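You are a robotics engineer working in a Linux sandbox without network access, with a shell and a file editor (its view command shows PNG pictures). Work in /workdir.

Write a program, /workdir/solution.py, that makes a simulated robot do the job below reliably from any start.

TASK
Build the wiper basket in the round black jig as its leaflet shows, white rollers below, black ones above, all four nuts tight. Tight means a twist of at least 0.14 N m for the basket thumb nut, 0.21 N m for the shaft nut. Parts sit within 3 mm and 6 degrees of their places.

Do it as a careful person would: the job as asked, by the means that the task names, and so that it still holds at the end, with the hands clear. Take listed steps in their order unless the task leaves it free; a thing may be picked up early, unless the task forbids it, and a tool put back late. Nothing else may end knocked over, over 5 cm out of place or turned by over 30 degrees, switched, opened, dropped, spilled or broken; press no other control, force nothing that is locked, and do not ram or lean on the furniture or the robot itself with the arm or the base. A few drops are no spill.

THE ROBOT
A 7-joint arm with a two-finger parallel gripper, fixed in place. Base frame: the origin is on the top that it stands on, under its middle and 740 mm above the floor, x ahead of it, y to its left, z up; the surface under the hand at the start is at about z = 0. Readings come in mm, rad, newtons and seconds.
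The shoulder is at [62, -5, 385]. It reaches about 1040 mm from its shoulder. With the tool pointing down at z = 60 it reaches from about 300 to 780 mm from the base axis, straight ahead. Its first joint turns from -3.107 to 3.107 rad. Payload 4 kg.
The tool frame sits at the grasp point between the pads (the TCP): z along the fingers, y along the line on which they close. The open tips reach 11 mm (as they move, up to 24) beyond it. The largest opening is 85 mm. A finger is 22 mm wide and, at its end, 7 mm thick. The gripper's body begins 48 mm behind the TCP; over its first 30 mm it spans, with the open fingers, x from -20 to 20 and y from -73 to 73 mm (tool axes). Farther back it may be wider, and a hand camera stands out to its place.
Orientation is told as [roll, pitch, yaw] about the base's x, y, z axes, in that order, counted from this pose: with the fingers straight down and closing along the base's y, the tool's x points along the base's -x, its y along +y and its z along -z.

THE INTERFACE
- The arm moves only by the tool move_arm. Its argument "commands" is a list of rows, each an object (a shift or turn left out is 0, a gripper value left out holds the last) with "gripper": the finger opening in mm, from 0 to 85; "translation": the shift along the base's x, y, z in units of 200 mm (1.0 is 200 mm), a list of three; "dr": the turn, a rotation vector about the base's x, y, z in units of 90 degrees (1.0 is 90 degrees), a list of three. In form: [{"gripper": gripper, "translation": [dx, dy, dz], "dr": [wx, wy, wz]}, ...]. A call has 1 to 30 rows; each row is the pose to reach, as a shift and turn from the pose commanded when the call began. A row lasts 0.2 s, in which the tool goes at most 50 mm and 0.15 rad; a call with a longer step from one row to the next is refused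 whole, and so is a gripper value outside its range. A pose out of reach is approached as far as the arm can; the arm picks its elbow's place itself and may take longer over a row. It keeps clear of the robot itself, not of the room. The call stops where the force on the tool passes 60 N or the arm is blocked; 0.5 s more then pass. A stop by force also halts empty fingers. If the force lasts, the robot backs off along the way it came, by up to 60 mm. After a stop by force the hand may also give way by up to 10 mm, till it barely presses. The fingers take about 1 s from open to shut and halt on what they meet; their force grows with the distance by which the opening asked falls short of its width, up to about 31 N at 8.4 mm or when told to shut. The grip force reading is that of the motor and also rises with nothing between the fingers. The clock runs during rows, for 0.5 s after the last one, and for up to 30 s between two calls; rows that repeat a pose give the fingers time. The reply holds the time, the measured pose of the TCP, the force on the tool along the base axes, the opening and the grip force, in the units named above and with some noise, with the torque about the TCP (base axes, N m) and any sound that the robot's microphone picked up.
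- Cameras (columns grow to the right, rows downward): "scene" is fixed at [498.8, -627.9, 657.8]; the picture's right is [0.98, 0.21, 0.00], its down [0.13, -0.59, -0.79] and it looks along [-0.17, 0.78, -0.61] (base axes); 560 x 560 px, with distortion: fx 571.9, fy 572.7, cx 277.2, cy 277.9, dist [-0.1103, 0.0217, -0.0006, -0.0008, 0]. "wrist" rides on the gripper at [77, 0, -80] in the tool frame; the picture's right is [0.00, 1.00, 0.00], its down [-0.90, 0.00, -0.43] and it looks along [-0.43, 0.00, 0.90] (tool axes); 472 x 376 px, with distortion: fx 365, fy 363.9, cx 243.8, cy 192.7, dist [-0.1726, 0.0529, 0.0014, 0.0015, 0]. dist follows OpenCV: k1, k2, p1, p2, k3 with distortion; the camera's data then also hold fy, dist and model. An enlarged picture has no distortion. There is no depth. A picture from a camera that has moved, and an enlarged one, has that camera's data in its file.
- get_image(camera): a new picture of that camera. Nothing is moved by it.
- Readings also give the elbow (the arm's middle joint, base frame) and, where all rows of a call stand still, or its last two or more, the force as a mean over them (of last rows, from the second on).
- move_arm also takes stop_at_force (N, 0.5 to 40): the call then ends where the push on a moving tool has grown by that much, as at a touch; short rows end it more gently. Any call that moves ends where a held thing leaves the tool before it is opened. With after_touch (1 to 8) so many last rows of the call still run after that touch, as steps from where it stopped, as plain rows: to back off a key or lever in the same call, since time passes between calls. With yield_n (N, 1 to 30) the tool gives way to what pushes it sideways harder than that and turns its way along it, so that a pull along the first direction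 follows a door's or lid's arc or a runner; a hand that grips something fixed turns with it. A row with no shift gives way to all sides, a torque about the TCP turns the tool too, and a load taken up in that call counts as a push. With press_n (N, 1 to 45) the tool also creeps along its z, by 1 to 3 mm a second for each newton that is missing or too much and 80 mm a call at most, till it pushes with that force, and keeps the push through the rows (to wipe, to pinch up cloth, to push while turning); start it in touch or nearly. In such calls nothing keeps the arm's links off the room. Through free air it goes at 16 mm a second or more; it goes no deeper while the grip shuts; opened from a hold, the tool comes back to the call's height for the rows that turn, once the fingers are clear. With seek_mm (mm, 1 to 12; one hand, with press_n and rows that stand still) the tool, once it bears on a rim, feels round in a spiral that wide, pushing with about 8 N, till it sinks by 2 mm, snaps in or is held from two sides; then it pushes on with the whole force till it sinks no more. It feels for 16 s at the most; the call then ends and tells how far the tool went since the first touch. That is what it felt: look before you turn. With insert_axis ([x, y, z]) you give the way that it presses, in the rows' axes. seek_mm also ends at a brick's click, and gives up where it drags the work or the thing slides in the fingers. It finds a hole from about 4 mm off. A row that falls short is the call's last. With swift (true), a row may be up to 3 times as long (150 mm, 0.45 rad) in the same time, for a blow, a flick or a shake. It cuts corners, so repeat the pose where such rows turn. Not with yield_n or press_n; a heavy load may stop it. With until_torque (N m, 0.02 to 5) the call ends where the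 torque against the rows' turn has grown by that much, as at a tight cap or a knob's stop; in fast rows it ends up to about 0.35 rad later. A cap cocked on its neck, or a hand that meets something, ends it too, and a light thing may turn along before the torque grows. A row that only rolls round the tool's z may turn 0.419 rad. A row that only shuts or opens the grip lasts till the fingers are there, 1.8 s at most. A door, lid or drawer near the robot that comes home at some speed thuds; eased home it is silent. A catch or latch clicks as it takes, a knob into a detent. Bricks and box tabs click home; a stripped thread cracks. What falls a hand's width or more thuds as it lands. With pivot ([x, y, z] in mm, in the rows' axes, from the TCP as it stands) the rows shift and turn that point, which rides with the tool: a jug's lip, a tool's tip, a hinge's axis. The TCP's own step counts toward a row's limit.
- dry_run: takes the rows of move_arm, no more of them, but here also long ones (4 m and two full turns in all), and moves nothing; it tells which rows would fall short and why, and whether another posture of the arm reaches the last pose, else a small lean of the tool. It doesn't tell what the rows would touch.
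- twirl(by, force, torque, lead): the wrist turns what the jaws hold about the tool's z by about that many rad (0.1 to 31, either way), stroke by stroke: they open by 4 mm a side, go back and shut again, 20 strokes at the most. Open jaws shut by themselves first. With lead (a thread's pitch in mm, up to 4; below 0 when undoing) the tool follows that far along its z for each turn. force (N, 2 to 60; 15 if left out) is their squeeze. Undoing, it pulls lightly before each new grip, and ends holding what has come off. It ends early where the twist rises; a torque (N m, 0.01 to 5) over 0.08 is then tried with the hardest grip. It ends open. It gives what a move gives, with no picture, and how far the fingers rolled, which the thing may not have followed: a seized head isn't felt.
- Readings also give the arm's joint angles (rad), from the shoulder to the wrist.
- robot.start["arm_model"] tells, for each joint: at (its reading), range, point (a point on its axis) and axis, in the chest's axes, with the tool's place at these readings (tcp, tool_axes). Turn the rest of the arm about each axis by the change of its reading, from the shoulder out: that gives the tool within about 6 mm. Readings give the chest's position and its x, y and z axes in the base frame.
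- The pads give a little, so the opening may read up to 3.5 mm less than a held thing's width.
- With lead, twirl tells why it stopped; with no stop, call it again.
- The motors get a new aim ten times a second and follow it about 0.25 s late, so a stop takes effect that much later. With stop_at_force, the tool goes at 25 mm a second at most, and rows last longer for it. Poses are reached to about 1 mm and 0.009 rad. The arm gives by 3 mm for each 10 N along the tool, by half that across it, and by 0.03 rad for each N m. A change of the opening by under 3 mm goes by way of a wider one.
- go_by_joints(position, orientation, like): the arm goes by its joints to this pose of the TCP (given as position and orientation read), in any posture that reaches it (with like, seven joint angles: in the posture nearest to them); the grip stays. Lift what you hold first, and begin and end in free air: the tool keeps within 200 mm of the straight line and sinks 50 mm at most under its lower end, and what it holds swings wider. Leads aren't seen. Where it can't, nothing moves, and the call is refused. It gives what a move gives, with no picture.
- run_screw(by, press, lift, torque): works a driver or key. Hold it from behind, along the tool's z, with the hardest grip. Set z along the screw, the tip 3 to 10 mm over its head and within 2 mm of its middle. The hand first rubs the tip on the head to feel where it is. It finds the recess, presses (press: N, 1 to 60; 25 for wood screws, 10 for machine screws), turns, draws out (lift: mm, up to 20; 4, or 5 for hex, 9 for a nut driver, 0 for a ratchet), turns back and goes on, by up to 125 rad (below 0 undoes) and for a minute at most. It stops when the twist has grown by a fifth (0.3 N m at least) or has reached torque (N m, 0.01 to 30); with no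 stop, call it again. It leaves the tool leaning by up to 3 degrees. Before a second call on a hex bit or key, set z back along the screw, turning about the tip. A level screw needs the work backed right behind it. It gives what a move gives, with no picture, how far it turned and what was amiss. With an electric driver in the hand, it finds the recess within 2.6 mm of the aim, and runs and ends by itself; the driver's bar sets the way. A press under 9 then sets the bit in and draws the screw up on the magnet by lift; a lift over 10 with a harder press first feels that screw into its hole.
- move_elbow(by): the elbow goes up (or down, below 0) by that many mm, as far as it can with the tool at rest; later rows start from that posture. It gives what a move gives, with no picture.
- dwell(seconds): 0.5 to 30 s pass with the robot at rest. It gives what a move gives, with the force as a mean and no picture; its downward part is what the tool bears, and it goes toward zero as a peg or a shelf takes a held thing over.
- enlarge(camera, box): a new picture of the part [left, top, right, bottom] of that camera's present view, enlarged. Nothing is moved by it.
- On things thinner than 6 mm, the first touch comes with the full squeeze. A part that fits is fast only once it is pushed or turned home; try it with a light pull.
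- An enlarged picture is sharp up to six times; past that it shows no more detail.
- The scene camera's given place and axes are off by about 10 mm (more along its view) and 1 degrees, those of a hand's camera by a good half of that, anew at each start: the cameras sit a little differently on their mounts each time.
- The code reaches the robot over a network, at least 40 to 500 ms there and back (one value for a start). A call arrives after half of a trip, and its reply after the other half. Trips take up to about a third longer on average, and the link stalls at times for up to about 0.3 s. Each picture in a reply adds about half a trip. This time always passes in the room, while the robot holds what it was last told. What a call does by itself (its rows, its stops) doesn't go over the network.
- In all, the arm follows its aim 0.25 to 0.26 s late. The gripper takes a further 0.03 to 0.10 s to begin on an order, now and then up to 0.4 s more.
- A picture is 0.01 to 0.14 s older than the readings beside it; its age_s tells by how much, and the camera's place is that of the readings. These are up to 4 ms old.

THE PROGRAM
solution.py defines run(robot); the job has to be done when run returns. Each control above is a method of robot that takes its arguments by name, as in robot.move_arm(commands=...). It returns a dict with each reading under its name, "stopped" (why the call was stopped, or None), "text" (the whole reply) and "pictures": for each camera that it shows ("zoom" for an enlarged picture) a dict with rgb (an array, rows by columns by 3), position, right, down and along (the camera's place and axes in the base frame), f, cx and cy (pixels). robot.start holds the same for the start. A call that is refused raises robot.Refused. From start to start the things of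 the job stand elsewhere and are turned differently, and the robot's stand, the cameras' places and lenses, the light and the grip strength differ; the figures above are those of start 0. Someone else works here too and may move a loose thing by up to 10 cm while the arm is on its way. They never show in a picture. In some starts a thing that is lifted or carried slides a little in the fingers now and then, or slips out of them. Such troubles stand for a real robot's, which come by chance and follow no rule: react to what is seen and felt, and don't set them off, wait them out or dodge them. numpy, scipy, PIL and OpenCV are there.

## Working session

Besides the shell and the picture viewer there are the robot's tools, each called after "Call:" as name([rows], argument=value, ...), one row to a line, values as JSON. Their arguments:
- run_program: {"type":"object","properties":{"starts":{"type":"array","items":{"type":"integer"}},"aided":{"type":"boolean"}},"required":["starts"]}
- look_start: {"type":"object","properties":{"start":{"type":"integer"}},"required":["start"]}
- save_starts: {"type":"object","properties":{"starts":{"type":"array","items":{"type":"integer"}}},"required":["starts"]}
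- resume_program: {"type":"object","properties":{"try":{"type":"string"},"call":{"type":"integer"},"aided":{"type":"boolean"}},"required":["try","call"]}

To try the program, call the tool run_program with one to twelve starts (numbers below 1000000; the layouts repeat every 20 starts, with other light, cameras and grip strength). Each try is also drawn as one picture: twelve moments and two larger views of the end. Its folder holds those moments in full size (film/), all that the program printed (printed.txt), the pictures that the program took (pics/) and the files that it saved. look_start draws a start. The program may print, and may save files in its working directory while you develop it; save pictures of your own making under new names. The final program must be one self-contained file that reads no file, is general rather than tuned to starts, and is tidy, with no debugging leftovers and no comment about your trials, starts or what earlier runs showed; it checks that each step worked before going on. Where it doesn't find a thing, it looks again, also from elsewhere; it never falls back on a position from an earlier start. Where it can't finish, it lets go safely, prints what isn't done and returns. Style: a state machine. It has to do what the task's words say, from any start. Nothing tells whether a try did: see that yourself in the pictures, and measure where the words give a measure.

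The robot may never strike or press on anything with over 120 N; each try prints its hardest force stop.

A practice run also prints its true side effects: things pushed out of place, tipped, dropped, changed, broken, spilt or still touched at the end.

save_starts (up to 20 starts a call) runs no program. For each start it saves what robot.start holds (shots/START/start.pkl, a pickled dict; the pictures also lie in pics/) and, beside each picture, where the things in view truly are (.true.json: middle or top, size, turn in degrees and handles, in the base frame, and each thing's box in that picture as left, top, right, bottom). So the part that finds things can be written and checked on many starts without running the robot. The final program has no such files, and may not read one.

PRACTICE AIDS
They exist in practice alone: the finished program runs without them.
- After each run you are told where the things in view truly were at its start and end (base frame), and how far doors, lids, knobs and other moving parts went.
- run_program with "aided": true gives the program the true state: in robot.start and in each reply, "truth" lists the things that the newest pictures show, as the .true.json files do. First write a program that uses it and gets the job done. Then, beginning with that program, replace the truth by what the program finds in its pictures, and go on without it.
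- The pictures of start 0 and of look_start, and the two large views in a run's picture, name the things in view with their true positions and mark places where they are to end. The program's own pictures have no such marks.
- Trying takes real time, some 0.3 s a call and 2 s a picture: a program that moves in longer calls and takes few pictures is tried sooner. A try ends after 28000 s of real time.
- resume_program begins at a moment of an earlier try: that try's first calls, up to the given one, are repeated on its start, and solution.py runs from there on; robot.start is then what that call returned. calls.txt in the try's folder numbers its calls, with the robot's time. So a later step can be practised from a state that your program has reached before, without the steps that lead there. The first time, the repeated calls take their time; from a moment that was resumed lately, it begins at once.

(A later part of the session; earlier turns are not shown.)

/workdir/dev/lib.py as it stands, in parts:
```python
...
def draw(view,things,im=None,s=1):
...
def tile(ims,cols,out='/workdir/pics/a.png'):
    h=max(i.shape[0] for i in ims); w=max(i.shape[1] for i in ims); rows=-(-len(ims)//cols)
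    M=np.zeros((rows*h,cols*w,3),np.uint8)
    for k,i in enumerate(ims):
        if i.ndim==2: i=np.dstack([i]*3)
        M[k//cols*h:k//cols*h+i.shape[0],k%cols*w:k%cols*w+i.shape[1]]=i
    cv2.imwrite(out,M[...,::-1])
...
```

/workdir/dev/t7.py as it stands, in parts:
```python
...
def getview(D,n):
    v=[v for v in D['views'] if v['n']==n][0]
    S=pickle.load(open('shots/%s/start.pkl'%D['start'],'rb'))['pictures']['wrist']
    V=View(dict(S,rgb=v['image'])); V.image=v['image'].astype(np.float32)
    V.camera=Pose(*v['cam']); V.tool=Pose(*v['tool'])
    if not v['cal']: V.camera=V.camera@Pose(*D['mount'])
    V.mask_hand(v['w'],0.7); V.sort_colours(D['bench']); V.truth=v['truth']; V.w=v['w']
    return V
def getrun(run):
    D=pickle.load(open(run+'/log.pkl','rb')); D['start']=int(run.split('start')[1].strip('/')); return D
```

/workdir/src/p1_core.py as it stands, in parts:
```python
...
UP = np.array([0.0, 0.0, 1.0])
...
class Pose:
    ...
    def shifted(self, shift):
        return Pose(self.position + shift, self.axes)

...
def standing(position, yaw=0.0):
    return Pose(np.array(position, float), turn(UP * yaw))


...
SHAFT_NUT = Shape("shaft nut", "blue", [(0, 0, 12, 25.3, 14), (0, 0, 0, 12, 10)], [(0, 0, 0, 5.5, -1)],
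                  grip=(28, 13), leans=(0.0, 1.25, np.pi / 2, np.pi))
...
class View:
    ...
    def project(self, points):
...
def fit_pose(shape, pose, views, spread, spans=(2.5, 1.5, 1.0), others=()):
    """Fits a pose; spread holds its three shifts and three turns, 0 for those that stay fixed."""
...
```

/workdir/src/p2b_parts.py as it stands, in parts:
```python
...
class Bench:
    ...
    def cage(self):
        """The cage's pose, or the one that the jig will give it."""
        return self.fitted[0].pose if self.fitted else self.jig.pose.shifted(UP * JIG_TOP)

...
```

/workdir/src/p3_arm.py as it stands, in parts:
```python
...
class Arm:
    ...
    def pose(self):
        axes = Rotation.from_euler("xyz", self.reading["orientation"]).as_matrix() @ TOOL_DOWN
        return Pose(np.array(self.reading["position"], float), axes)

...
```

```bash
cd /workdir; cat src/p5_job.py; cat dev/diag.py
```

```text
# ---------------------------------------------------------------- the job

class State(Enum):
    LOCATE_JIG = auto()
    SURVEY = auto()
    CHOOSE = auto()
    APPROACH = auto()
    GRASP = auto()
    JUDGE_GRIP = auto()
    SET_DOWN = auto()
    ALIGN = auto()
    INSERT = auto()
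    TIGHTEN = auto()
    CONFIRM = auto()
    TAKE_OFF = auto()
    RECOVER = auto()
    GIVE_UP = auto()
    WITHDRAW = auto()
    DONE = auto()


class Job:
    """The state machine. Each state is the method of its name; it returns the next state or raises Setback."""
    SURVEY_HEIGHT = 330.0
    MOST_SETBACKS = 14          # for one step of the leaflet
    MOST_PICKS = 12
    MOST_SURVEYS = 7

    def __init__(self, robot):
        self.robot = robot
        self.arm = Arm(robot)
        self.eye = Eye(robot, self.arm)
        self.bench = self.planner = None
        self.target = None      # the loose part that the hand is after
        self.held = None        # the part between the fingers, in the tool frame
        self.clearing = False   # whether that part is only being moved out of the way
        self.plan = None
        self.tight = False      # whether the nut in work has reached its torque
        self.tries = Counter()

    def run(self):
        state = State.LOCATE_JIG
        while state is not State.DONE:
            try:
                state = getattr(self, state.name.lower())()
            except (Setback, self.robot.Refused) as setback:
                print(f"{state.name.lower()}: {setback}")
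                self.tries["setback"] += 1
                if state in (State.GIVE_UP, State.WITHDRAW):
                    state = State.WITHDRAW if state is State.GIVE_UP else State.DONE
                else:
                    state = State.RECOVER if self.tries["setback"] < self.MOST_SETBACKS else State.GIVE_UP
        undone = [step.shape.name for step in self.steps_left]
        print("Not done: " + ", ".join(undone) if undone else "The basket is built and all four nuts are tight.")

    @property
    def steps_left(self):
        return LEAFLET[len(self.bench.fitted) if self.bench else 0:]

    @property
    def step(self):
        return self.steps_left[0]

    # ------------------------------------------------------------ shared moves

    def travel(self, goal, opening=None):
        """Goes to the goal over all that is in the way; a held part is carried no higher than need be."""
        arm, skyline = self.arm, self.bench.skyline()
        body = hand_points(max(arm.opening, opening or 0))
        way = [arm.aim] + arm.route(goal, 25.0 if self.held else 35.0)
        z = np.array([pose.position[2] for pose in way])
        if self.held:
            body = np.vstack([body, self.held.surface[::5]])
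            z[1:-1] = min(z[0], z[-1])
        for k, pose in enumerate(way):
            points = pose.raised_to(z[k]).apply(body)
            z[k] += max((skyline[self.bench.grid.cells(points)] - points[:, 2]).max(), 0)
        z = np.minimum(np.maximum.accumulate(z), np.maximum.accumulate(z[::-1])[::-1])
        way = [pose.raised_to(height) for pose, height in zip(way, ndimage.maximum_filter1d(z, 3))]
        arm.pass_through(way[:1] + way + [goal], 30.0 if self.held else 45.0, opening)

    def look_from(self, pose):
        self.arm.rise_to(min(pose.position[2], self.SURVEY_HEIGHT))
        self.arm.move(pose, opening=FULLY_OPEN)
        if self.arm.twist(pose) < 0.5:
            self.arm.raise_elbow()
        return self.eye.look()

    def look_round(self, jig, round_number):
        """Views of the bench near the base and farther out; each round stands a little elsewhere."""
        arm = self.arm
        spread = 1.0 + 0.2 * (round_number % 3)
        middle = arm.azimuth(jig) + 0.2 * (round_number % 2)
        radius = 400 + 50 * (round_number % 2)
        stations = [(offset, radius, 0.17) for offset in (-0.9, -0.45, 0, 0.45, 0.9)]
        stations += [(offset, 460, 0.85 - 0.15 * (round_number % 2)) for offset in (0.5, 0.15, -0.2, -0.55)]
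        azimuths = np.clip([middle + spread * offset for offset, _, _ in stations], -1.6, 1.5)
        return [self.look_from(arm.pose_at(azimuth, radius, self.SURVEY_HEIGHT, tilt_y=-tilt))
                for azimuth, (_, radius, tilt) in zip(azimuths, stations)]

    def over(self, point, z, twist=0.0):
        radius = np.clip(level_distance(point, self.arm.shoulder), 270, 640)
        return self.arm.pose_at(self.arm.azimuth(point), radius, z, twist)

    def look_closely(self, thing, tool):
        """The loose part's pose as seen from just behind the tool pose, or else from another side."""
        others = [other for other in self.bench.fitted + self.bench.loose if other is not thing]
        close_by = tool.shifted(UP * 20 - 90 * tool.axes[:, 2])
        twist = self.arm.coordinates(tool)[3]
        for station in (close_by, self.over(thing.middle, close_by.position[2] + 40, twist - np.copysign(1.2, twist))):
            self.travel(station, min(thing.shape.grip[0] + 40, FULLY_OPEN))
            seen = examine(thing.shape, thing.pose, [self.eye.look()], self.bench.jig, others)
            if seen.score > max(0.55 * thing.score, 0.3):
                return seen.pose
        raise Setback(f"the {thing.shape.name} is not where it was")

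    def still_held(self):
        shape = self.held.shape
        if self.arm.opening < shape.grip[0] - 6:
            self.held, self.bench.outdated = None, True
            self.arm.grip(shape.grip[0] + RELEASE_ROOM)
            raise Setback(f"the {shape.name} has slipped out of the fingers")

    def look_at_held(self, resting=False):
        self.still_held()
        view = self.eye.look()
        self.held = measure_in_hand(self.held, view, resting)
        return view

    def let_go(self):
        """Opens the fingers a little and draws the hand up off the part."""
        shape, self.held = self.held.shape, None
        self.arm.grip(shape.grip[0] + RELEASE_ROOM)
        self.arm.rise_to(self.arm.pose.position[2] + 30, stride=12.0)

    def tool_for(self, height):
        """The tool pose that puts the held part's foot at this height on its way to the seat."""
        seat, part = self.bench.seat(self.step), self.plan.part
        if self.held.shape.star:
            part = standing(part.position, seat.yaw + THIRD * round((part.yaw - seat.yaw) / THIRD))
        return Pose(seat.position + UP * (height - self.step.seat), part.axes) @ self.held.pose.inverse()

    def held_height(self):
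        return self.bench.cage.local((self.arm.pose @ self.held.pose).position)[2]

    def lower_held(self, height, force):
        """Lowers the held part's foot to the height; tells how far above it the foot is."""
        return self.arm.lower(self.arm.pose.position[2] + height - self.held_height(), force)

    # ------------------------------------------------------------ states

    def locate_jig(self):
        """Finds the jig, calibrates the hand camera on it and takes stock of the parts."""
        arm, attempt = self.arm, self.tries["setback"]
        if attempt:
            view = self.look_from(arm.pose_at((-0.6, 0.3, 1.2)[attempt % 3], 420, self.SURVEY_HEIGHT, tilt_y=-0.45))
            view = View(self.robot.get_image(camera="scene")["pictures"]["scene"]) if attempt < 3 else view
        else:
            view = View(self.robot.start["pictures"]["scene"])
        middle = spot_jig(view, arm.shoulder + 250 * heading(0.0), 650)
        sightings = []
        for z, twist in ((self.SURVEY_HEIGHT, 0), (185, -1.3), (185, 0), (185, 1.3)):
            if middle is not None:
                view = self.look_from(self.over(middle, z, twist))
                middle = spot_jig(view, middle, 60)
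            if middle is None:
                raise Setback("the jig is not in view")
            sightings.append((view, fit_jig(view, middle)))
        views = [view for view, _ in sightings] + self.look_round(middle, 0)
        self.bench = Bench(self.eye.calibrate(views, sightings))
        self.planner = Planner(arm, self.bench)
        self.bench.take_stock(views)
        return State.CHOOSE

    def survey(self):
        """Looks for the loose parts anew."""
        if self.tries["survey"] == self.MOST_SURVEYS:
            print(f"no {self.step.shape.name} is to be found")
            return State.GIVE_UP
        jig, round_number = self.bench.jig.pose.position, self.tries["survey"]
        self.tries["survey"] += 1
        views = self.look_round(jig, round_number)
        views += [self.look_from(self.over(jig, 290, twist)) for twist in (-1.6, 1.6)]
        self.bench.take_stock(views)
        return State.CHOOSE

    def choose(self):
        """Chooses the next part; whatever stands on the jig is cleared away before the cage goes in."""
        if not self.steps_left:
            return State.WITHDRAW
        bench, jig = self.bench, self.bench.jig.pose.position
        in_the_way = [thing for thing in bench.loose if not bench.fitted and thing.shape is not CAGE
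                      and np.linalg.norm((thing.surface - jig)[:, :2], axis=1).min() < JIG_RADIUS - 5]
        choice = in_the_way or [thing for thing in bench.loose if thing.shape is self.step.shape]
        if bench.outdated or not choice:
            return State.SURVEY
        self.clearing = bool(in_the_way)
        self.target = min(choice, key=lambda thing: level_distance(thing.middle, jig) + 500 * (not thing.upright))
        return State.APPROACH if self.tries["pick"] < self.MOST_PICKS else State.GIVE_UP

    def approach(self):
        """Looks at the part from close by, since it may have been moved."""
        thing, bench = self.target, self.bench
        seat = None if self.clearing or self.step.pitch else bench.seat(self.step).position
        try:
            self.plan = self.planner.grasp(thing, seat)
            if self.plan is None:
                raise Setback(f"the {thing.shape.name} cannot be gripped where it is")
            thing.pose = self.look_closely(thing, self.plan.tool)
        except Setback:
            bench.doubt(thing)
            raise
        self.plan = self.planner.grasp(thing, seat) or self.plan
        return State.GRASP

    def grasp(self):
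        arm, thing, tool = self.arm, self.target, self.plan.tool
        width = thing.shape.grip[0]
        self.tries["pick"] += 1
        clear = thing.surface[:, 2].max() + 30 if thing.shape is not CAGE else tool.position[2] + 45
        self.travel(tool.raised_to(max(clear, tool.position[2] + 15)), width + APPROACH_ROOM)
        if arm.lower(tool.position[2], 8) > 4:
            self.bench.doubt(thing)
            raise Setback(f"the hand met something on its way down to the {thing.shape.name}")
        arm.settle(tool, 1.0)
        arm.grip(0)
        if abs(arm.opening - width) > 4:
            found = arm.opening
            arm.grip(max(width, found) + APPROACH_ROOM)
            self.bench.doubt(thing)
            raise Setback(f"the fingers shut to {found:.0f} mm, not on the {thing.shape.name}")
        in_hand = arm.pose.inverse() @ thing.pose
        off_centre = in_hand.apply(UP * thing.shape.grip[1])[1]
        self.held = squared_up(top_end_up(Thing(thing.shape, in_hand.shifted([0, -off_centre, 0]))))
        self.bench.loose.remove(thing)
        self.look_at_held(resting=True)
        arm.rise_to(tool.position[2] + 25, stride=8.0)
        return State.JUDGE_GRIP

    def judge_grip(self):
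        """Tells whether the part can be fitted as it sits in the fingers."""
        self.still_held()
        slant = np.pi - self.held.pose.lean
        suitable = slant < (0.05 if self.step.pitch else 0.4) or self.held.shape is CAGE
        self.plan = self.planner.fitting(self.held, self.step) if suitable and not self.clearing else None
        return State.ALIGN if self.plan else State.SET_DOWN

    def set_down(self):
        """Sets the part down on a free spot, to be gripped anew when its turn comes."""
        arm, plan = self.arm, self.planner.parking(self.held)
        if plan is None:
            raise Setback(f"there is no room to set the {self.held.shape.name} down")
        self.travel(plan.tool.shifted(UP * 30))
        self.look_at_held()
        tool = plan.part @ self.held.pose.inverse()
        arm.move(tool.shifted(UP * 8), 10.0)
        if arm.lower(tool.position[2] - 2, 3) > 7:
            np.maximum.at(self.bench.clutter, self.bench.grid.cells(Thing(self.held.shape, plan.part).surface), 30)
            raise Setback("something lies on the spot")
        self.still_held()
        self.bench.loose.append(Thing(self.held.shape, Pose(at_height((arm.pose @ self.held.pose).position,
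                                                                      plan.part.position[2]), plan.part.axes), 0.7))
        self.let_go()
        return State.CHOOSE

    def align(self):
        """Brings the part over its rod and measures both in one picture, so that the camera's errors cancel."""
        arm, bench, step = self.arm, self.bench, self.step
        self.travel(self.tool_for(step.gates[0] + 32))
        view = self.look_at_held()
        if bench.fitted:
            others = bench.fitted[1:] + [Thing(self.held.shape, view.tool @ self.held.pose)]
            cage = fit_pose(CAGE, bench.cage, [view], (0.6, 0.6, 0, 0, 0, 0.01), (1.5, 1.0, 0.8), others)
            if cage.score > 0.35:
                bench.fitted[0] = cage
        target = self.tool_for(step.gates[0] + 3)
        misses = self.tries["miss"]
        if misses > 1:
            target = target.nudged(np.r_[(0.7 + 0.1 * misses) * heading(2.4 * misses),
                                         0, 0, 0.015 * step.shape.star * (-1) ** misses])
        arm.move(target, 10.0)
        arm.settle(target)
        self.still_held()
        return State.INSERT

    def insert(self):
        """Lowers the part over its rod, by feel; a nut only sinks in as far as the start of its thread."""
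        step = self.step
        if step.pitch:
            self.lower_held(step.gates[0] - 7, 5)
            self.look_at_held()
            through = self.held_height() < step.gates[0] - 1.5
        else:
            depth = self.bench.cage.local(self.plan.part.position)[2]
            through = any(self.lower_held(depth, force) < 3 for force in (6, 9, 12, 15))
            self.still_held()
        if not through:
            self.tries["miss"] += 1
            raise Setback(f"the {step.shape.name} stopped {self.held_height() - step.seat:.0f} mm above its seat")
        if step.pitch:
            return State.TIGHTEN
        self.let_go()
        return State.CONFIRM

    def tighten(self):
        """Runs the nut down its thread until the wrist feels the torque."""
        step, self.held = self.step, None
        for _ in range(6):
            ending = self.arm.twirl(31, step.pitch, step.torque)
            if ending:
                break
        self.tight = "torque asked for" in ending
        self.arm.grip(step.shape.grip[0] + RELEASE_ROOM + 4)
        return State.CONFIRM

    def confirm(self):
        """Looks whether the part sits on its seat."""
        arm, bench, step = self.arm, self.bench, self.step
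        seat = bench.seat(step)
        arm.rise_to(max(seat.position[2] + step.shape.height + 85, JIG_TOP + SHAFT_TOP + 45))
        views = [self.eye.look()]
        twist = -0.9 if abs(wrap(arm.coordinates(arm.aim)[3] + 0.9)) > 1.0 else 0.9
        arm.move(self.over(seat.position, arm.aim.position[2] + 10, twist))
        arm.raise_elbow()
        views.append(self.eye.look())
        fits = [fit_pose(step.shape, seat.shifted(UP * above), views, (0.6, 0.6, 1.0, 0.005, 0.005, 0.01),
                         (1.5, 1.0, 1.0), bench.fitted) for above in np.arange(0, step.gates[0] - step.seat + 1, 4.0)]
        part = max(fits, key=lambda thing: thing.score - 0.05 * (thing is not fits[0]))
        above = part.pose.position[2] - seat.position[2]
        if part.score < 0.35:
            raise Setback(f"the {step.shape.name} is not on its rod")
        if above > 2.5 or (step.pitch and not self.tight):
            print(f"the {step.shape.name} sits {above:.0f} mm above its seat")
            self.target = part
            return State.TAKE_OFF
        bench.fitted.append(Thing(step.shape, standing(at_height(part.pose.position, seat.position[2]), part.pose.yaw)))
        print(f"fitted: {step.shape.name}")
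        self.tries.clear()
        return State.CHOOSE

    def take_off(self):
        """Takes a part that did not reach its seat off its rod again."""
        arm, step, thing = self.arm, self.step, self.target
        self.tries["miss"] += 1
        if not step.pitch:
            self.bench.loose.append(thing)
            return State.APPROACH
        width, tips = step.shape.grip
        tool = self.over(thing.pose.position, thing.pose.position[2] + tips + finger_reach(width))
        self.travel(tool.shifted(UP * 30), width + RELEASE_ROOM)
        arm.lower(tool.position[2], 6)
        arm.settle(tool)
        for _ in range(5):
            if arm.twirl(-31, step.pitch):
                break
        arm.grip(0)
        self.held = squared_up(Thing(step.shape, tool.inverse() @ thing.pose))
        arm.rise_to(arm.pose.position[2] + 25, stride=5.0)
        return State.JUDGE_GRIP

    def recover(self):
        """Draws the hand straight up and goes on from what it holds."""
        arm = self.arm
        if self.bench is None:
            return State.LOCATE_JIG
        near_jig = level_distance(arm.pose.position, self.bench.jig.pose.position) < JIG_RADIUS + 20
        rise = self.step.gates[0] + 15 - self.held_height() if self.held and near_jig else 60
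        arm.follow([arm.aim.shifted(UP * np.clip(rise, 0, max(self.SURVEY_HEIGHT - arm.aim.position[2], 0)))], 12.0)
        arm.raise_elbow()
        if not self.held:
            return State.CHOOSE
        self.look_at_held()
        return State.JUDGE_GRIP

    def give_up(self):
        if self.held:
            self.still_held()
            self.set_down()
        return State.WITHDRAW

    def withdraw(self):
        self.arm.rise_to(self.SURVEY_HEIGHT)
        return State.DONE


def run(robot):
    Job(robot).run()


import pickle, time, sys
np.set_printoptions(precision=2,suppress=True,linewidth=200)
AUDIT=True
class Spy:
    def __init__(s,robot): s.r=robot; s.start=robot.start; s.Refused=robot.Refused; s.n=0; s.pics=0; s.truth=robot.start.get('truth'); s.t=0; s.maxf=0
    def __getattr__(s,name):
        def f(**kw):
            r=getattr(s.r,name)(**kw); s.n+=1
            if name=='get_image': s.pics+=1; s.truth=r.get('truth')
            s.t=r.get('time',s.t)
            if name=='dry_run':
                if r.get('would fall short'): print('      dry',str(r['would fall short'])[:200])
            elif name=='move_elbow': print('      elbow',r['elbow'],r['joint angles'],r['position'],r['stopped'])
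            elif name=='twirl': print('      twirl',r['fingers rolled'],r['position'],r['contact_force'],r['wrist_torque'],r['grip_width'],r['stopped'],[l for l in r['text'].split('\n') if 'sound' in l])
            elif name=='move_arm' and ('stop_at_force' in kw or r['stopped'] or 'sound' in r['text'] or 'reach' in r['text']):
                extra=[l for l in r['text'].split('\n') if 'sound' in l or 'reach' in l]
                print('      move',kw.get('stop_at_force'),r['position'],r['contact_force'],r['grip_width'],(r['stopped'] or '')[:50],extra)
            return r
        return f
def run(robot):
    spy=Spy(robot); job=Job(spy); t0=time.time(); views=[]; marks=[]
    look=job.eye.look
    def look2():
        v=look(); views.append(dict(n=spy.pics,call=spy.n,image=v.image.astype(np.uint8),cam=(v.camera.position,v.camera.axes),cal=job.eye.mount is not None,tool=(v.tool.position,v.tool.axes),w=job.arm.opening,truth=spy.truth)); return v
    job.eye.look=look2
    def wrapstate(name):
        f=getattr(job,name)
        def g():
            print(f'[{spy.t:.0f}s real {time.time()-t0:.0f} call {spy.n} pic {spy.pics}] {name}')
            r=f()
            if name in('locate_jig','survey') and job.bench: print('   ',' | '.join('%s %.2f %s%s'%(x.shape.name[:7],x.score,x.middle.round().astype(int),' lean%.2f'%x.pose.lean if x.pose.lean>.06 else '') for x in job.bench.loose))
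            if name=='choose' and job.target is not None and r is State.APPROACH: print('   ',job.target.shape.name,job.target.middle,'clearing' if job.clearing else '')
            if name in('approach','judge_grip','set_down') and job.plan: 
                c=job.arm.coordinates(job.plan.tool); print('    plan r %.0f z %.1f twist %.2f tilt %.2f %.2f cost %.0f'%(c[1],c[2],c[3],c[4],c[5],job.plan.cost))
            if name in('grasp','recover','align','insert') and job.held: print('    held',job.held.pose.position,'axis',job.held.pose.axes[:,2]*100,'%.2f'%job.held.score,'w',job.arm.opening,'h %.1f'%(job.held_height()-job.step.gates[0]) if name=='insert' else '')
            if name=='align' and job.bench.fitted: c=job.bench.fitted[0]; print('    cage',(c.pose.position-job.bench.jig.pose.position)[:2],'%.3f %.2f'%(wrap(c.pose.yaw-job.bench.jig.pose.yaw,THIRD),c.score))
            if name=='confirm': print('    joints',job.arm.reading['joint angles'],job.arm.reading['elbow'])
            marks.append((name,spy.pics,spy.n))
            return r
        setattr(job,name,g)
    for st in State:
        if st is not State.DONE: wrapstate(st.name.lower())
    global examine
    ex=examine
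    def ex2(shape,pose,vs,*a):
        t=ex(shape,pose,vs,*a)
        if len(vs)==1 and sys._getframe(1).f_code.co_name=='look_closely': print('    examine %.2f'%t.score,t.pose.position-pose.position)
        return t
    examine=ex2
    def audit():
        arm,bench=job.arm,job.bench
        for step in [x for x in LEAFLET if x.pitch]:
            seat=bench.seat(step); w,tips=step.shape.grip
            out=bearing(seat.position-bench.cage.position) if step.shape is THUMB_NUT else arm.azimuth(seat.position)
            tw=wrap(out-arm.azimuth(seat.position),np.pi)
            tool=job.over(seat.position,seat.position[2]+tips+finger_reach(w)+1,tw)
            job.travel(tool.shifted(UP*45),w+10); arm.lower(tool.position[2],6); arm.settle(tool); arm.grip(0)
            y0=arm.pose.yaw; row=[]
            for k in range(14):
                arm.follow([arm.aim.nudged(np.r_[0,0,0,0,0,-0.012])]*3)
                tq=arm.reading['wrist_torque'][2]; row.append('%.3f:%.2f'%(wrap(arm.pose.yaw-y0),tq))
                if abs(tq)>step.torque*1.25: break
            print('audit',step.shape.name,arm.opening,' '.join(row))
            arm.grip(w+10); arm.rise_to(arm.pose.position[2]+50,12)
        job.target=bench.fitted.pop(); state=State.TAKE_OFF
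        while state is not State.DONE: state=getattr(job,state.name.lower())()
    try:
        job.run()
        if AUDIT and not job.steps_left and level_distance(job.bench.jig.pose.position,(545,162))<6: audit()
    finally:
        print('\n'*3000)
        m=job.eye.mount
        pickle.dump(dict(views=views,marks=marks,mount=m and (m.position,m.axes),bench=job.eye.bench_colour,jig=job.bench and (job.bench.jig.pose.position,job.bench.jig.pose.axes),truth=robot.start.get('truth')),open('log.pkl','wb'))
```

```bash
cd /workdir; grep -v '^\s*$' runs/016_start0/printed.txt | tail -150 | cut -c1-220
```

```text
[1222s real 1890 call 401 pic 102] choose
    shaft nut [280.92 -77.71  12.82] 
[1222s real 1890 call 401 pic 102] approach
    examine 0.62 [ 0.33  0.81 -0.01]
    plan r 236 z 37.6 twist -0.42 tilt 0.05 0.11 cost 21
[1226s real 1894 call 405 pic 103] grasp
      move 8 [283.3, -78.4, 37.6] [-0.5, -0.3, -0.2] 46.2  []
    held [ 2.05 -0.17 37.17] axis [-22.85   0.23 -97.35] 0.89 w 27.5 
[1235s real 1901 call 410 pic 104] judge_grip
[1235s real 1901 call 410 pic 104] set_down
      move 3 [370.3, -113.2, 39.7] [1.4, -0.3, 1.1] 27.5 stopped in row 3: the force on the tool changed by []
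[1244s real 1910 call 417 pic 105] choose
    shaft nut [ 364.04 -111.31   12.65] 
[1244s real 1910 call 417 pic 105] approach
    examine 0.66 [-0.7  -0.57 -0.01]
    plan r 323 z 36.2 twist 0.00 tilt 0.00 0.00 cost 0
[1247s real 1914 call 421 pic 106] grasp
      move 8 [362.9, -112.0, 36.8] [-0.6, 0.2, 0.4] 46.1  []
    held [-1.03 -0.17 37.12] axis [ -1.19   0.28 -99.99] 0.85 w 27.7 
[1255s real 1921 call 426 pic 107] judge_grip
    plan r 278 z 188.6 twist 0.10 tilt -0.00 0.01 cost 0
[1255s real 1923 call 427 pic 107] align
    held [-0.95 -0.3  37.07] axis [ -1.73   0.38 -99.98] 0.77 w 27.7 
    cage [0.32 0.11] 0.010 0.51
[1264s real 1931 call 431 pic 108] insert
      move 5 [333.0, 49.2, 197.4] [-1.7, -0.3, 0.3] 27.7 stopped in row 3: the force on the tool changed by []
    held [-0.74 -0.29 36.99] axis [ -2.86   0.35 -99.96] 0.79 w 27.7 h -2.6
[1265s real 1937 call 433 pic 109] tighten
      twirl 16.93 [332.8, 50.2, 194.5] [0.2, -0.1, -0.4] [0.01, -0.01, 0.02] 41.2 None []
      twirl 15.708 [332.3, 50.0, 191.0] [-0.4, 0.4, -0.6] [0.02, 0.02, 0.01] 41.2 None []
      twirl 5.166 [332.7, 49.3, 190.8] [0.8, 0.5, 0.4] [-0.03, -0.02, -0.01] 41.8 the twist at the wrist rose to the torque asked for []
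[1443s real 2278 call 437 pic 109] confirm
the shaft nut sits 3 mm above its seat
    joints [0.915, 0.143, 0.838, 2.248, -0.15, 0.799, -0.696] [106.6, 49.6, 800.0]
[1448s real 2284 call 441 pic 111] take_off
      move 6 [331.4, 48.6, 191.4] [0.6, -0.3, 0.8] 38.5  []
      twirl -13.631 [332.7, 49.7, 194.5] [0.3, 1.0, -0.4] [-0.01, -0.03, -0.03] 41.5 None []
      twirl -12.741 [332.5, 49.4, 197.9] [0.4, -0.1, 0.3] [0.03, 0.01, 0.01] 41.5 None []
      twirl -12.566 [333.1, 48.9, 206.2] [1.0, -0.8, -0.6] [0.0, 0.01, 0.01] 27.9 it has come off its thread and is still held []
[1663s real 2696 call 449 pic 111] judge_grip
      dry row 9, 10, 11, 12 (row 9: joint 6, 7 at its end (1 is at the shoulder); short by 2.0 mm and 2.391 rad; another posture of the arm reaches the last pose)
      dry row 9, 10, 11, 12, 13 (row 9: joint 6, 7 at its end (1 is at the shoulder); short by 2.0 mm and 2.531 rad; another posture of the arm reaches the last pose)
      dry row 8, 9, 10, 11 (row 8: joint 6, 7 at its end (1 is at the shoulder); short by 3.0 mm and 2.653 rad; another posture of the arm reaches the last pose)
      dry row 6, 7, 8, 9, 10 (row 6: joint 6, 7 at its end (1 is at the shoulder); short by 2.0 mm and 2.67 rad; another posture of the arm reaches the last pose)
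      dry row 9, 10, 11 (row 9: joint 6, 7 at its end (1 is at the shoulder); short by 2.0 mm and 2.513 rad; another posture of the arm reaches the last pose)
      dry row 7, 8, 9, 10, 11 (row 7: joint 6, 7 at its end (1 is at the shoulder); short by 1.0 mm and 2.409 rad; another posture of the arm reaches the last pose)
      dry row 9, 10 (row 9: joint 6, 7 at its end (1 is at the shoulder); short by 2.0 mm and 2.374 rad; another posture of the arm reaches the last pose)
      dry row 6, 7, 8, 9, 10, 11 (row 6: joint 6, 7 at its end (1 is at the shoulder); short by 2.0 mm and 2.67 rad; another posture of the arm reaches the last pose)
      dry row 8, 9 (row 8: joint 6, 7 at its end (1 is at the shoulder); short by 1.0 mm and 2.653 rad; another posture of the arm reaches the last pose)
      dry row 7, 8, 9, 10, 11, 12 (row 7: joint 6, 7 at its end (1 is at the shoulder); short by 1.0 mm and 2.409 rad; another posture of the arm reaches the last pose)
    plan r 277 z 187.8 twist 1.40 tilt 0.00 -0.00 cost 0
[1663s real 2710 call 460 pic 111] align
    held [ 0.79 -0.17 36.61] axis [ -3.63   0.19 -99.93] 0.59 w 27.9 
    cage [ 0.36 -0.22] 0.012 0.56
[1676s real 2723 call 465 pic 112] insert
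      move 5 [332.6, 49.8, 200.7] [1.4, 1.6, -0.6] 27.9 stopped in row 2: the force on the tool changed by []
insert: the shaft nut stopped 12 mm above its seat
[1677s real 2727 call 467 pic 113] recover
      elbow [181.4, -24.4, 786.0] [-0.138, 0.3, -0.428, 2.304, 0.293, 0.586, 1.058] [333.0, 49.0, 215.0] None
    held [ 1.8  -0.37 36.72] axis [ -8.31   0.33 -99.65] 0.61 w 27.9 
[1681s real 2735 call 470 pic 114] judge_grip
[1681s real 2735 call 470 pic 114] set_down
      move 3 [437.7, 140.6, 41.2] [1.2, 0.2, 0.6] 27.9 stopped in row 3: the force on the tool changed by []
set_down: something lies on the spot
[1691s real 2746 call 475 pic 115] recover
    held [ 2.32 -0.44 36.27] axis [-10.49   0.41 -99.45] 0.68 w 27.9 
[1692s real 2750 call 477 pic 116] judge_grip
[1692s real 2750 call 477 pic 116] set_down
      move 3 [377.1, 201.4, 41.4] [1.1, 0.2, -0.1] 27.9 stopped in row 3: the force on the tool changed by []
set_down: something lies on the spot
[1700s real 2761 call 482 pic 117] recover
    held [ 2.41 -0.53 36.28] axis [-10.9    0.52 -99.4 ] 0.66 w 27.9 
[1702s real 2766 call 484 pic 118] judge_grip
[1702s real 2766 call 484 pic 118] set_down
      move 3 [317.0, 262.3, 41.6] [0.4, 0.5, 1.2] 27.9 stopped in row 3: the force on the tool changed by []
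set_down: something lies on the spot
[1711s real 2776 call 489 pic 119] recover
    held [ 2.41 -0.55 36.3 ] axis [-10.87   0.61 -99.41] 0.66 w 27.9 
[1712s real 2780 call 491 pic 120] judge_grip
[1712s real 2780 call 491 pic 120] set_down
set_down: the shaft nut has slipped out of the fingers
[1718s real 2784 call 494 pic 120] recover
[1720s real 2785 call 495 pic 120] choose
[1720s real 2785 call 495 pic 120] survey
    shaft n 0.67 [262 254  13] lean3.14
[1760s real 2835 call 519 pic 131] choose
    shaft nut [261.52 253.59  12.82] 
[1760s real 2835 call 519 pic 131] approach
    examine 0.62 [0.61 0.35 0.  ]
    plan r 319 z 26.4 twist -1.08 tilt -0.69 -0.37 cost 0
[1781s real 2849 call 523 pic 132] grasp
      move 8 [251.5, 256.0, 26.1] [0.1, 0.6, -0.6] 46.4  []
    held [ 6.16 -0.29  7.45] axis [-71.03   0.02  70.38] 0.94 w 27.8 
[1792s real 2857 call 528 pic 133] judge_grip
[1792s real 2857 call 528 pic 133] set_down
set_down: there is no room to set the shaft nut down
[1792s real 2858 call 528 pic 133] recover
      elbow [-145.2, 306.1, 585.2] [2.18, 1.063, 0.728, 2.388, 1.091, 0.143, -2.941] [252.0, 255.6, 110.4] None
    held [ 5.95 -0.31  7.75] axis [-71.47   0.03  69.94] 0.97 w 27.8 
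[1796s real 2864 call 531 pic 134] judge_grip
[1796s real 2864 call 531 pic 134] set_down
set_down: there is no room to set the shaft nut down
[1796s real 2865 call 531 pic 134] recover
      elbow [-28.8, 263.9, 697.1] [1.901, 0.724, 0.335, 2.395, 1.208, 0.585, -2.965] [251.4, 255.7, 170.9] None
    held [ 5.89 -0.3   7.87] axis [-71.66   0.04  69.75] 0.97 w 27.8 
[1801s real 2871 call 534 pic 135] judge_grip
[1801s real 2871 call 534 pic 135] set_down
set_down: there is no room to set the shaft nut down
[1801s real 2872 call 534 pic 135] recover
      elbow [-137.9, 202.3, 697.8] [2.381, 0.721, 1.042, 2.386, 0.454, 0.408, -2.03] [250.9, 256.1, 230.3] None
    held [ 5.84 -0.3   7.93] axis [-71.61   0.03  69.8 ] 0.98 w 27.8 
[1808s real 2881 call 537 pic 136] judge_grip
[1808s real 2881 call 537 pic 136] set_down
set_down: there is no room to set the shaft nut down
[1808s real 2882 call 537 pic 136] recover
      elbow [-206.3, 164.5, 666.0] [2.628, 0.824, 1.546, 2.334, -0.127, 0.555, -1.239] [251.7, 255.8, 290.4] None
    held [ 5.84 -0.26  7.95] axis [-71.7    0.01  69.71] 0.98 w 27.8 
[1814s real 2890 call 540 pic 137] judge_grip
[1814s real 2890 call 540 pic 137] set_down
set_down: there is no room to set the shaft nut down
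[1814s real 2890 call 540 pic 137] recover
      elbow [-234.3, 153.5, 646.0] [2.695, 0.89, 1.772, 2.278, -0.264, 0.7, -0.979] [251.3, 255.9, 328.7] None
    held [ 5.84 -0.24  7.99] axis [-71.8   -0.03  69.6 ] 0.97 w 27.8 
[1818s real 2897 call 543 pic 138] judge_grip
[1818s real 2897 call 543 pic 138] set_down
set_down: there is no room to set the shaft nut down
[1818s real 2897 call 543 pic 138] recover
      elbow [-234.3, 153.5, 646.0] [2.695, 0.89, 1.772, 2.278, -0.264, 0.7, -0.979] [251.3, 255.9, 328.7] None
    held [ 5.83 -0.23  8.03] axis [-71.83  -0.06  69.57] 0.98 w 27.8 
[1821s real 2901 call 546 pic 139] judge_grip
[1821s real 2901 call 546 pic 139] set_down
set_down: there is no room to set the shaft nut down
[1821s real 2902 call 546 pic 139] recover
      elbow [-234.3, 153.5, 646.0] [2.695, 0.89, 1.772, 2.278, -0.264, 0.7, -0.979] [251.3, 255.9, 328.7] None
    held [ 5.82 -0.22  8.06] axis [-71.88  -0.1   69.52] 0.99 w 27.8 
[1824s real 2907 call 549 pic 140] judge_grip
[1824s real 2907 call 549 pic 140] set_down
set_down: there is no room to set the shaft nut down
[1824s real 2908 call 549 pic 140] recover
      elbow [-234.3, 153.5, 646.0] [2.695, 0.89, 1.772, 2.278, -0.264, 0.7, -0.979] [251.3, 255.9, 328.7] None
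    held [ 5.8  -0.21  8.07] axis [-71.86  -0.13  69.55] 0.98 w 27.8 
[1828s real 2913 call 552 pic 141] judge_grip
[1828s real 2913 call 552 pic 141] set_down
set_down: there is no room to set the shaft nut down
[1828s real 2913 call 552 pic 141] give_up
[1828s real 2913 call 552 pic 141] set_down
give_up: there is no room to set the shaft nut down
[1828s real 2914 call 552 pic 141] withdraw
Not done: shaft nut
............................................................................................................................................................................................................................
```

```bash
cd /workdir; grep -v '^\s*$' runs/016_start1/printed.txt | cut -c1-250 | tail -130; cat dev/t7.py dev/lib.py dev/show.py dev/ed.py
```

```text
      move 3 [422.6, 98.2, 57.0] [-0.4, 0.3, 0.7] 23.9 stopped in row 3: the force on the tool changed by []
[143s real 215 call 63 pic 19] choose
    rod cage [790.1  249.73  77.04] 
[143s real 215 call 63 pic 19] approach
    examine 0.55 [-0.47  0.28  0.  ]
    plan r 768 z 141.9 twist -0.42 tilt -0.10 -0.22 cost 28
[148s real 224 call 67 pic 20] grasp
      move 8 [787.2, 250.3, 142.6] [0.5, -0.4, 0.1] 29.9  []
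    held [-30.87  -0.34 138.42] axis [ 23.89   0.04 -97.1 ] 0.82 w 12.0 
[162s real 240 call 73 pic 21] judge_grip
    plan r 508 z 149.8 twist -0.03 tilt -0.01 -0.24 cost 0
[162s real 242 call 74 pic 21] align
    held [-34.82   0.21 137.87] axis [ 26.98  -0.39 -96.29] 0.82 w 12.0 
[179s real 268 call 83 pic 22] insert
      move 6 [542.3, 162.4, 150.4] [0.3, 0.1, -4.7] 12.0  []
[184s real 274 call 86 pic 22] confirm
      elbow [308.2, 28.5, 721.5] [0.134, 0.642, -0.314, 1.492, 0.218, 1.04, 0.723] [545.3, 163.7, 256.3] None
fitted: rod cage
    joints [0.134, 0.642, -0.314, 1.492, 0.218, 1.04, 0.723] [308.2, 28.5, 721.5]
[192s real 285 call 91 pic 24] choose
    white roller [565.56 303.66  25.  ] 
[192s real 285 call 91 pic 24] approach
    examine 0.64 [ 0.65 -0.55 -0.  ]
    plan r 590 z 56.5 twist 0.21 tilt 0.00 0.00 cost 0
[198s real 293 call 95 pic 25] grasp
      move 8 [565.6, 302.1, 57.2] [-0.2, 0.1, -0.4] 42.5  []
    held [-0.58 -0.21 56.58] axis [  -0.75   -0.09 -100.  ] 0.75 w 24.2 
[213s real 311 call 103 pic 26] judge_grip
    plan r 535 z 91.6 twist -0.24 tilt 0.00 0.01 cost 44
[213s real 317 call 104 pic 26] align
      move None [581.4, 199.8, 223.8] [0.8, -0.7, 0.3] 0.0 stopped in row 13: the held thing left the tool; t []
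align: the arm did not get there (stopped in row 13: the held thing left the tool; the commanded pose is now the measured one)
[219s real 323 call 105 pic 26] recover
recover: the white roller has slipped out of the fingers
[222s real 325 call 107 pic 26] recover
[224s real 327 call 108 pic 26] choose
[224s real 327 call 108 pic 26] survey
    black r 0.91 [430   0  25] | spider 0.90 [678 340   8] | thumb n 0.90 [510  71   8] | spacer  0.89 [387 175  19] | black r 0.89 [422  98  25] | spreade 0.89 [647  38   6] | spider 0.88 [712 130   8] | thumb n 0.87 [353 220   8] | thumb n 0.86 [42
[270s real 402 call 132 pic 37] choose
    white roller [263.08 182.49  25.09] 
[270s real 402 call 132 pic 37] approach
    examine 0.72 [-0.28  0.24  0.01]
    plan r 273 z 56.6 twist 0.00 tilt 0.00 0.00 cost 0
[295s real 424 call 136 pic 38] grasp
      move 8 [265.3, 181.4, 57.0] [0.2, 0.3, -0.5] 42.6  []
    held [-0.73 -0.22 56.29] axis [  -0.49   -0.13 -100.  ] 0.80 w 24.2 
[308s real 437 call 142 pic 39] judge_grip
    plan r 535 z 91.3 twist -0.24 tilt 0.00 0.00 cost 44
[308s real 441 call 143 pic 39] align
    held [-0.49 -0.22 56.21] axis [ -1.04  -0.25 -99.99] 0.83 w 24.2 
    cage [-0.84  0.09] 0.004 0.83
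[325s real 466 call 151 pic 40] insert
      move 6 [579.0, 128.6, 90.2] [-1.1, 0.8, -1.6] 24.2  []
[335s real 481 call 154 pic 40] confirm
      elbow [340.3, 27.7, 698.7] [0.11, 0.731, -0.237, 1.452, 0.195, 0.984, 0.745] [577.8, 130.6, 216.1] None
fitted: white roller
    joints [0.11, 0.731, -0.237, 1.452, 0.195, 0.984, 0.745] [340.3, 27.7, 698.7]
[343s real 492 call 159 pic 42] choose
    white roller [ 327.68 -110.51   25.05] 
[343s real 492 call 159 pic 42] approach
    examine 0.70 [0.35 0.11 0.  ]
    plan r 290 z 56.6 twist 0.84 tilt 0.00 0.00 cost 0
[350s real 501 call 163 pic 43] grasp
      move 8 [327.4, -109.4, 58.0] [-0.1, -0.5, 0.4] 42.0  []
    held [ 0.53 -0.34 56.63] axis [  -0.95    0.21 -100.  ] 0.77 w 23.3 
[363s real 515 call 169 pic 44] judge_grip
    plan r 538 z 91.6 twist 0.13 tilt -0.00 0.01 cost 44
[363s real 520 call 170 pic 44] align
    held [ 0.66 -0.37 56.54] axis [ -1.23   0.26 -99.99] 0.82 w 23.3 
    cage [-0.19 -0.34] 0.001 0.75
[377s real 542 call 175 pic 45] insert
      move 6 [556.2, 208.8, 91.8] [0.0, -0.7, 0.1] 23.3  []
[386s real 560 call 178 pic 45] confirm
fitted: white roller
    joints [0.518, 0.723, 0.213, 1.44, -0.169, 1.002, -0.766] [304.6, 133.5, 699.2]
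[392s real 569 call 182 pic 47] choose
    white roller [587.48 284.28  12.17] 
[392s real 569 call 182 pic 47] approach
approach: the arm did not get there (out of reach)
[401s real 577 call 184 pic 47] recover
      elbow [360.2, -49.3, 673.1] [-0.14, 0.815, -0.232, 1.93, -1.401, 0.562, 2.51] [560.6, 213.6, 171.6] None
[408s real 585 call 186 pic 47] choose
[408s real 585 call 186 pic 47] survey
    spreade 0.91 [647  38   6] | black r 0.90 [430   0  25] | spider 0.90 [678 340   9] | spacer  0.89 [387 175  20] | thumb n 0.89 [353 220   8] | thumb n 0.89 [510  71   8] | spider 0.88 [712 130   8] | thumb n 0.87 [422 212   8] | black r 0.83 [42
[456s real 665 call 211 pic 58] choose
    white roller [587.38 284.29  12.28] 
[456s real 665 call 211 pic 58] approach
approach: the arm did not get there (out of reach)
[483s real 685 call 213 pic 58] recover
      elbow [361.4, -47.7, 673.3] [-0.134, 0.813, -0.229, 1.932, -1.408, 0.565, 2.51] [559.7, 215.2, 171.4] None
[490s real 692 call 215 pic 58] choose
[490s real 692 call 215 pic 58] survey
      elbow [189.3, -27.8, 786.4] [-0.169, 0.312, 0.513, 1.799, -0.213, 0.902, 0.215] [442.7, -238.5, 328.7] None
    spider 0.91 [678 340   8] | spacer  0.91 [387 175  19] | spreade 0.89 [647  38   6] | black r 0.89 [430   0  25] | spider 0.88 [712 130   8] | thumb n 0.87 [352 220   8] | thumb n 0.87 [422 212   8] | black r 0.87 [422  98  25] | thumb n 0.82 [51
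[542s real 775 call 242 pic 69] choose
[542s real 775 call 242 pic 69] survey
      elbow [120.5, 79.8, 795.9] [0.988, 0.244, -0.618, 1.906, 0.199, 0.874, -0.204] [87.5, 400.8, 331.4] None
    black r 0.90 [430   0  25] | black r 0.89 [422  98  25] | spacer  0.89 [387 175  19] | spider 0.89 [678 340   8] | spreade 0.87 [647  38   6] | thumb n 0.87 [422 211   8] | thumb n 0.87 [510  71   8] | spider 0.86 [712 130   8] | thumb n 0.83 [35
[617s real 875 call 268 pic 80] choose
[617s real 875 call 268 pic 80] survey
      elbow [156.8, -110.5, 781.7] [-0.812, 0.363, -0.579, 1.763, 0.264, 0.915, -0.244] [481.1, -165.4, 328.3] None
      elbow [192.5, -49.6, 780.1] [-0.342, 0.351, -0.552, 1.77, 0.248, 0.913, -0.234] [507.7, 34.5, 328.3] None
      elbow [193.8, 18.4, 783.7] [0.176, 0.34, -0.456, 1.772, 0.202, 0.902, -0.192] [449.8, 226.1, 327.2] None
      elbow [143.1, 114.9, 781.5] [0.993, 0.353, -0.567, 1.778, 0.258, 0.904, -0.241] [126.3, 443.3, 326.3] None
    spacer  0.92 [387 175  20] | spider 0.90 [678 340   8] | thumb n 0.89 [422 212   8] | spider 0.89 [712 130   8] | spreade 0.89 [647  38   6] | black r 0.89 [430   1  25] | black r 0.87 [422  98  25] | thumb n 0.86 [352 220   8] | thumb n 0.85 [51
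[701s real 956 call 297 pic 91] choose
    white roller [587.34 284.61  12.39] 
[701s real 956 call 297 pic 91] approach
approach: the arm did not get there (out of reach)
[737s real 970 call 299 pic 91] recover
      elbow [365.7, -28.3, 675.0] [-0.075, 0.813, -0.143, 1.894, -1.374, 0.637, 2.471] [565.1, 217.2, 171.8] None
[744s real 974 call 301 pic 91] choose
[744s real 974 call 301 pic 91] survey
    thumb n 0.92 [510  71   8] | spreade 0.91 [647  38   6] | spider 0.91 [712 130   8] | spider 0.90 [678 340   8] | black r 0.90 [430   0  25] | black r 0.89 [422  98  25] | spacer  0.88 [387 175  19] | thumb n 0.86 [352 220   8] | thumb n 0.86 [42
[794s real 1039 call 326 pic 102] choose
[794s real 1039 call 326 pic 102] survey
      elbow [117.8, 123.5, 782.0] [1.175, 0.333, -0.435, 1.772, 0.195, 0.904, -0.182] [90.1, 448.7, 328.4] None
    spacer  0.92 [387 175  19] | black r 0.92 [430   1  25] | black r 0.91 [422  98  25] | spider 0.89 [678 340   8] | thumb n 0.89 [353 220   8] | thumb n 0.89 [422 212   8] | spreade 0.88 [647  38   6] | spider 0.88 [712 130   8] | thumb n 0.87 [51
[876s real 1117 call 352 pic 113] choose
[876s real 1117 call 352 pic 113] survey
      elbow [149.6, 56.7, 792.4] [0.611, 0.269, -0.738, 1.913, 0.258, 0.871, -0.246] [199.7, 375.1, 327.6] None
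    spacer  0.92 [387 175  19] | thumb n 0.91 [352 220   8] | black r 0.90 [430   0  25] | spider 0.89 [712 130   8] | spreade 0.88 [647  38   6] | spider 0.88 [678 340   8] | thumb n 0.87 [422 212   8] | thumb n 0.87 [510  71   8] | black r 0.86 [42
[954s real 1186 call 379 pic 124] choose
[954s real 1186 call 379 pic 124] survey
no white roller is to be found
    spacer  0.92 [387 175  19] | thumb n 0.91 [352 220   8] | black r 0.90 [430   0  25] | spider 0.89 [712 130   8] | spreade 0.88 [647  38   6] | spider 0.88 [678 340   8] | thumb n 0.87 [422 212   8] | thumb n 0.87 [510  71   8] | black r 0.86 [42
[954s real 1186 call 379 pic 124] give_up
[954s real 1186 call 379 pic 124] withdraw
Not done: white roller, spider, spacer tube, black roller, black roller, black roller, spider, thumb nut, thumb nut, thumb nut, spreader dish, shaft nut
..........................................................................................................................................................................................................................................................
exec(open('dev/lib.py').read())
def getview(D,n):
    v=[v for v in D['views'] if v['n']==n][0]
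    S=pickle.load(open('shots/%s/start.pkl'%D['start'],'rb'))['pictures']['wrist']
    V=View(dict(S,rgb=v['image'])); V.image=v['image'].astype(np.float32)
    V.camera=Pose(*v['cam']); V.tool=Pose(*v['tool'])
    if not v['cal']: V.camera=V.camera@Pose(*D['mount'])
    V.mask_hand(v['w'],0.7); V.sort_colours(D['bench']); V.truth=v['truth']; V.w=v['w']
    return V
def getrun(run):
    D=pickle.load(open(run+'/log.pkl','rb')); D['start']=int(run.split('start')[1].strip('/')); return D
import pickle, json, glob, time, sys
for f in sorted(glob.glob('/workdir/src/p[1-5]*.py')): exec(compile(open(f).read(),f,'exec'))
np.set_printoptions(precision=3,suppress=True,linewidth=170)
def draw(view,things,im=None,s=1):
    if im is None: im=cv2.resize(view.image.clip(0,255).astype(np.uint8),None,fx=s,fy=s,interpolation=cv2.INTER_CUBIC)
    for t in things:
        p,_=outline(t.shape,t.pose.local(view.eye))
        for u in view.project(t.pose.apply(p)):
            u=(u+.5)*s-.5
            if 0<=u[0]<im.shape[1]-1 and 0<=u[1]<im.shape[0]-1: im[int(round(u[1])),int(round(u[0]))]=(0,255,0) if s>1 else (255,0,255)
            if s>1: cv2.circle(im,(int(round(u[0])),int(round(u[1]))),1,(255,0,255),-1)
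    return im
def tile(ims,cols,out='/workdir/pics/a.png'):
    h=max(i.shape[0] for i in ims); w=max(i.shape[1] for i in ims); rows=-(-len(ims)//cols)
    M=np.zeros((rows*h,cols*w,3),np.uint8)
    for k,i in enumerate(ims):
        if i.ndim==2: i=np.dstack([i]*3)
        M[k//cols*h:k//cols*h+i.shape[0],k%cols*w:k%cols*w+i.shape[1]]=i
    cv2.imwrite(out,M[...,::-1])
NAMES={'rod cage':CAGE,'steel spider':SPIDER,'white wiper roller':WHITE_ROLLER,'black wiper roller':BLACK_ROLLER,'spacer tube':SPACER,'spreader dish':DISH,'basket thumb nut':THUMB_NUT,'shaft nut':SHAFT_NUT}
def true_things(T):
    out=[]
    for t in T:
        s=NAMES.get(t['name'])
        if s is None: continue
        c=np.array(t['centre'],float); yaw=np.radians(t['yaw'])
        if s.star: yaw+=np.pi/2; c=c-12*heading(yaw)
        th=Thing(s,standing(c-UP*s.height/2,yaw)); th.tilt=t['tilt']; out.append(th)
    return out
def load(run):
    D=pickle.load(open(run+'/log.pkl','rb')); V=[]
    for l in D['log']:
        v=View(l['pic']); v.tool=Pose(l['pos'],l['axes']); v.mask_hand(l['w'],5); v.tag=l['tag']; V.append(v)
    return D,V
def prep(run):
    D,V=load(run); J=[v for v in V if v.tag=='jig'][:4]
    if J:
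        S=[(v,fit_jig(v,spot_jig(v,D['jig'],60))) for v in J]
    else:
        S=[(v,fit_jig(v,spot_jig(v,D['jig'],60))) for v in V[2:3]]
    V=[v for v in V if v.tag!='jig']+J
    m,j=calibrate(V,S)
    for v in V: v.camera=v.camera@m
    return D,V,j,m
exec(open('dev/lib.py').read())
D=pickle.load(open(sys.argv[1]+'/log.pkl','rb')); want=[int(a) for a in sys.argv[2:]]
ims=[v['image'] for n in want for v in D['views'] if v['n']==n]
tile(ims,min(len(ims),4))
def sub(path, old, new):
    path='/workdir/'+path
    s=open(path).read()
    assert s.count(old)==1,(path,old,s.count(old))
    open(path,'w').write(s.replace(old,new))
def between(path, start, end, new):
    path='/workdir/'+path
    s=open(path).read()
    assert s.count(start)==1,(path,start,s.count(start))
    i=s.index(start); j=s.index(end,i+1) if end else len(s)
    open(path,'w').write(s[:i]+new+s[j:])
```

```bash
cd /workdir; cat > dev/t9.py <<'EOF'
exec(open('dev/t7.py').read())
D=getrun('runs/016_start0')
V=[getview(D,n) for n in (110,111)]
for t in V[0].truth: print(t['name'],t['centre'],t['size'] if 'size' in t else '',t['tilt'])
jig=Pose(*D['jig']); cage=jig.shifted(UP*8)
seat=cage@standing([0,0,143.5])
for above in (0,2,4,8):
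    f=fit_pose(SHAFT_NUT,seat.shifted(UP*above),V,(0.6,0.6,1.0,0.005,0.005,0.01),(1.5,1.0,1.0))
    print(above,f.pose.position-seat.position,f.score)
f0=fit_pose(SHAFT_NUT,seat,V,(0.6,0.6,1.0,0.005,0.005,0.01),(1.5,1.0,1.0))
ims=[]
for v in V:
    im=draw(v,[f0],s=4); c=(v.project(f0.middle)*4).astype(int); ims.append(im[max(c[1]-250,0):c[1]+250,max(c[0]-250,0):c[0]+250])
tile(ims,2)
EOF
python3 dev/t9.py
```

```text
rod cage [321.0, 52.0, 85.0] [101.0, 90.0, 155.0] 0
steel spider [321.0, 52.0, 73.0] [101.0, 90.0, 17.0] 0
steel spider [336.0, 38.0, 129.0] [101.0, 90.0, 17.0] 0
white wiper roller [346.0, 3.0, 38.0] [24.0, 24.0, 50.0] 0
white wiper roller [366.0, 84.0, 38.0] [24.0, 24.0, 50.0] 0
white wiper roller [286.0, 61.0, 38.0] [24.0, 24.0, 50.0] 0
black wiper roller [366.0, 84.0, 94.0] [24.0, 24.0, 50.0] 0
black wiper roller [345.0, 3.0, 94.0] [24.0, 24.0, 50.0] 0
black wiper roller [286.0, 60.0, 94.0] [24.0, 24.0, 50.0] 0
spacer tube [333.0, 49.0, 101.0] [22.0, 22.0, 39.0] 0
spreader dish [333.0, 50.0, 144.0] [58.0, 58.0, 14.0] 0
basket thumb nut [366.0, 84.0, 134.0] [24.0, 24.0, 16.0] 0
basket thumb nut [346.0, 3.0, 134.0] [24.0, 24.0, 16.0] 0
basket thumb nut [286.0, 61.0, 134.0] [24.0, 24.0, 16.0] 0
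shaft nut [332.0, 49.0, 164.0] [28.0, 28.0, 26.0] 0
roller peg stand [562.0, -25.0, 11.0] [136.0, 88.0, 22.0] 0
0 [ 0.347  0.053 -0.181] 0.6510022878646851
2 [0.343 0.092 2.565] 0.7322040796279907
4 [ 0.39  -0.033  3.282] 0.7129940986633301
8 [0.351 0.036 7.793] 0.360533744096756
```

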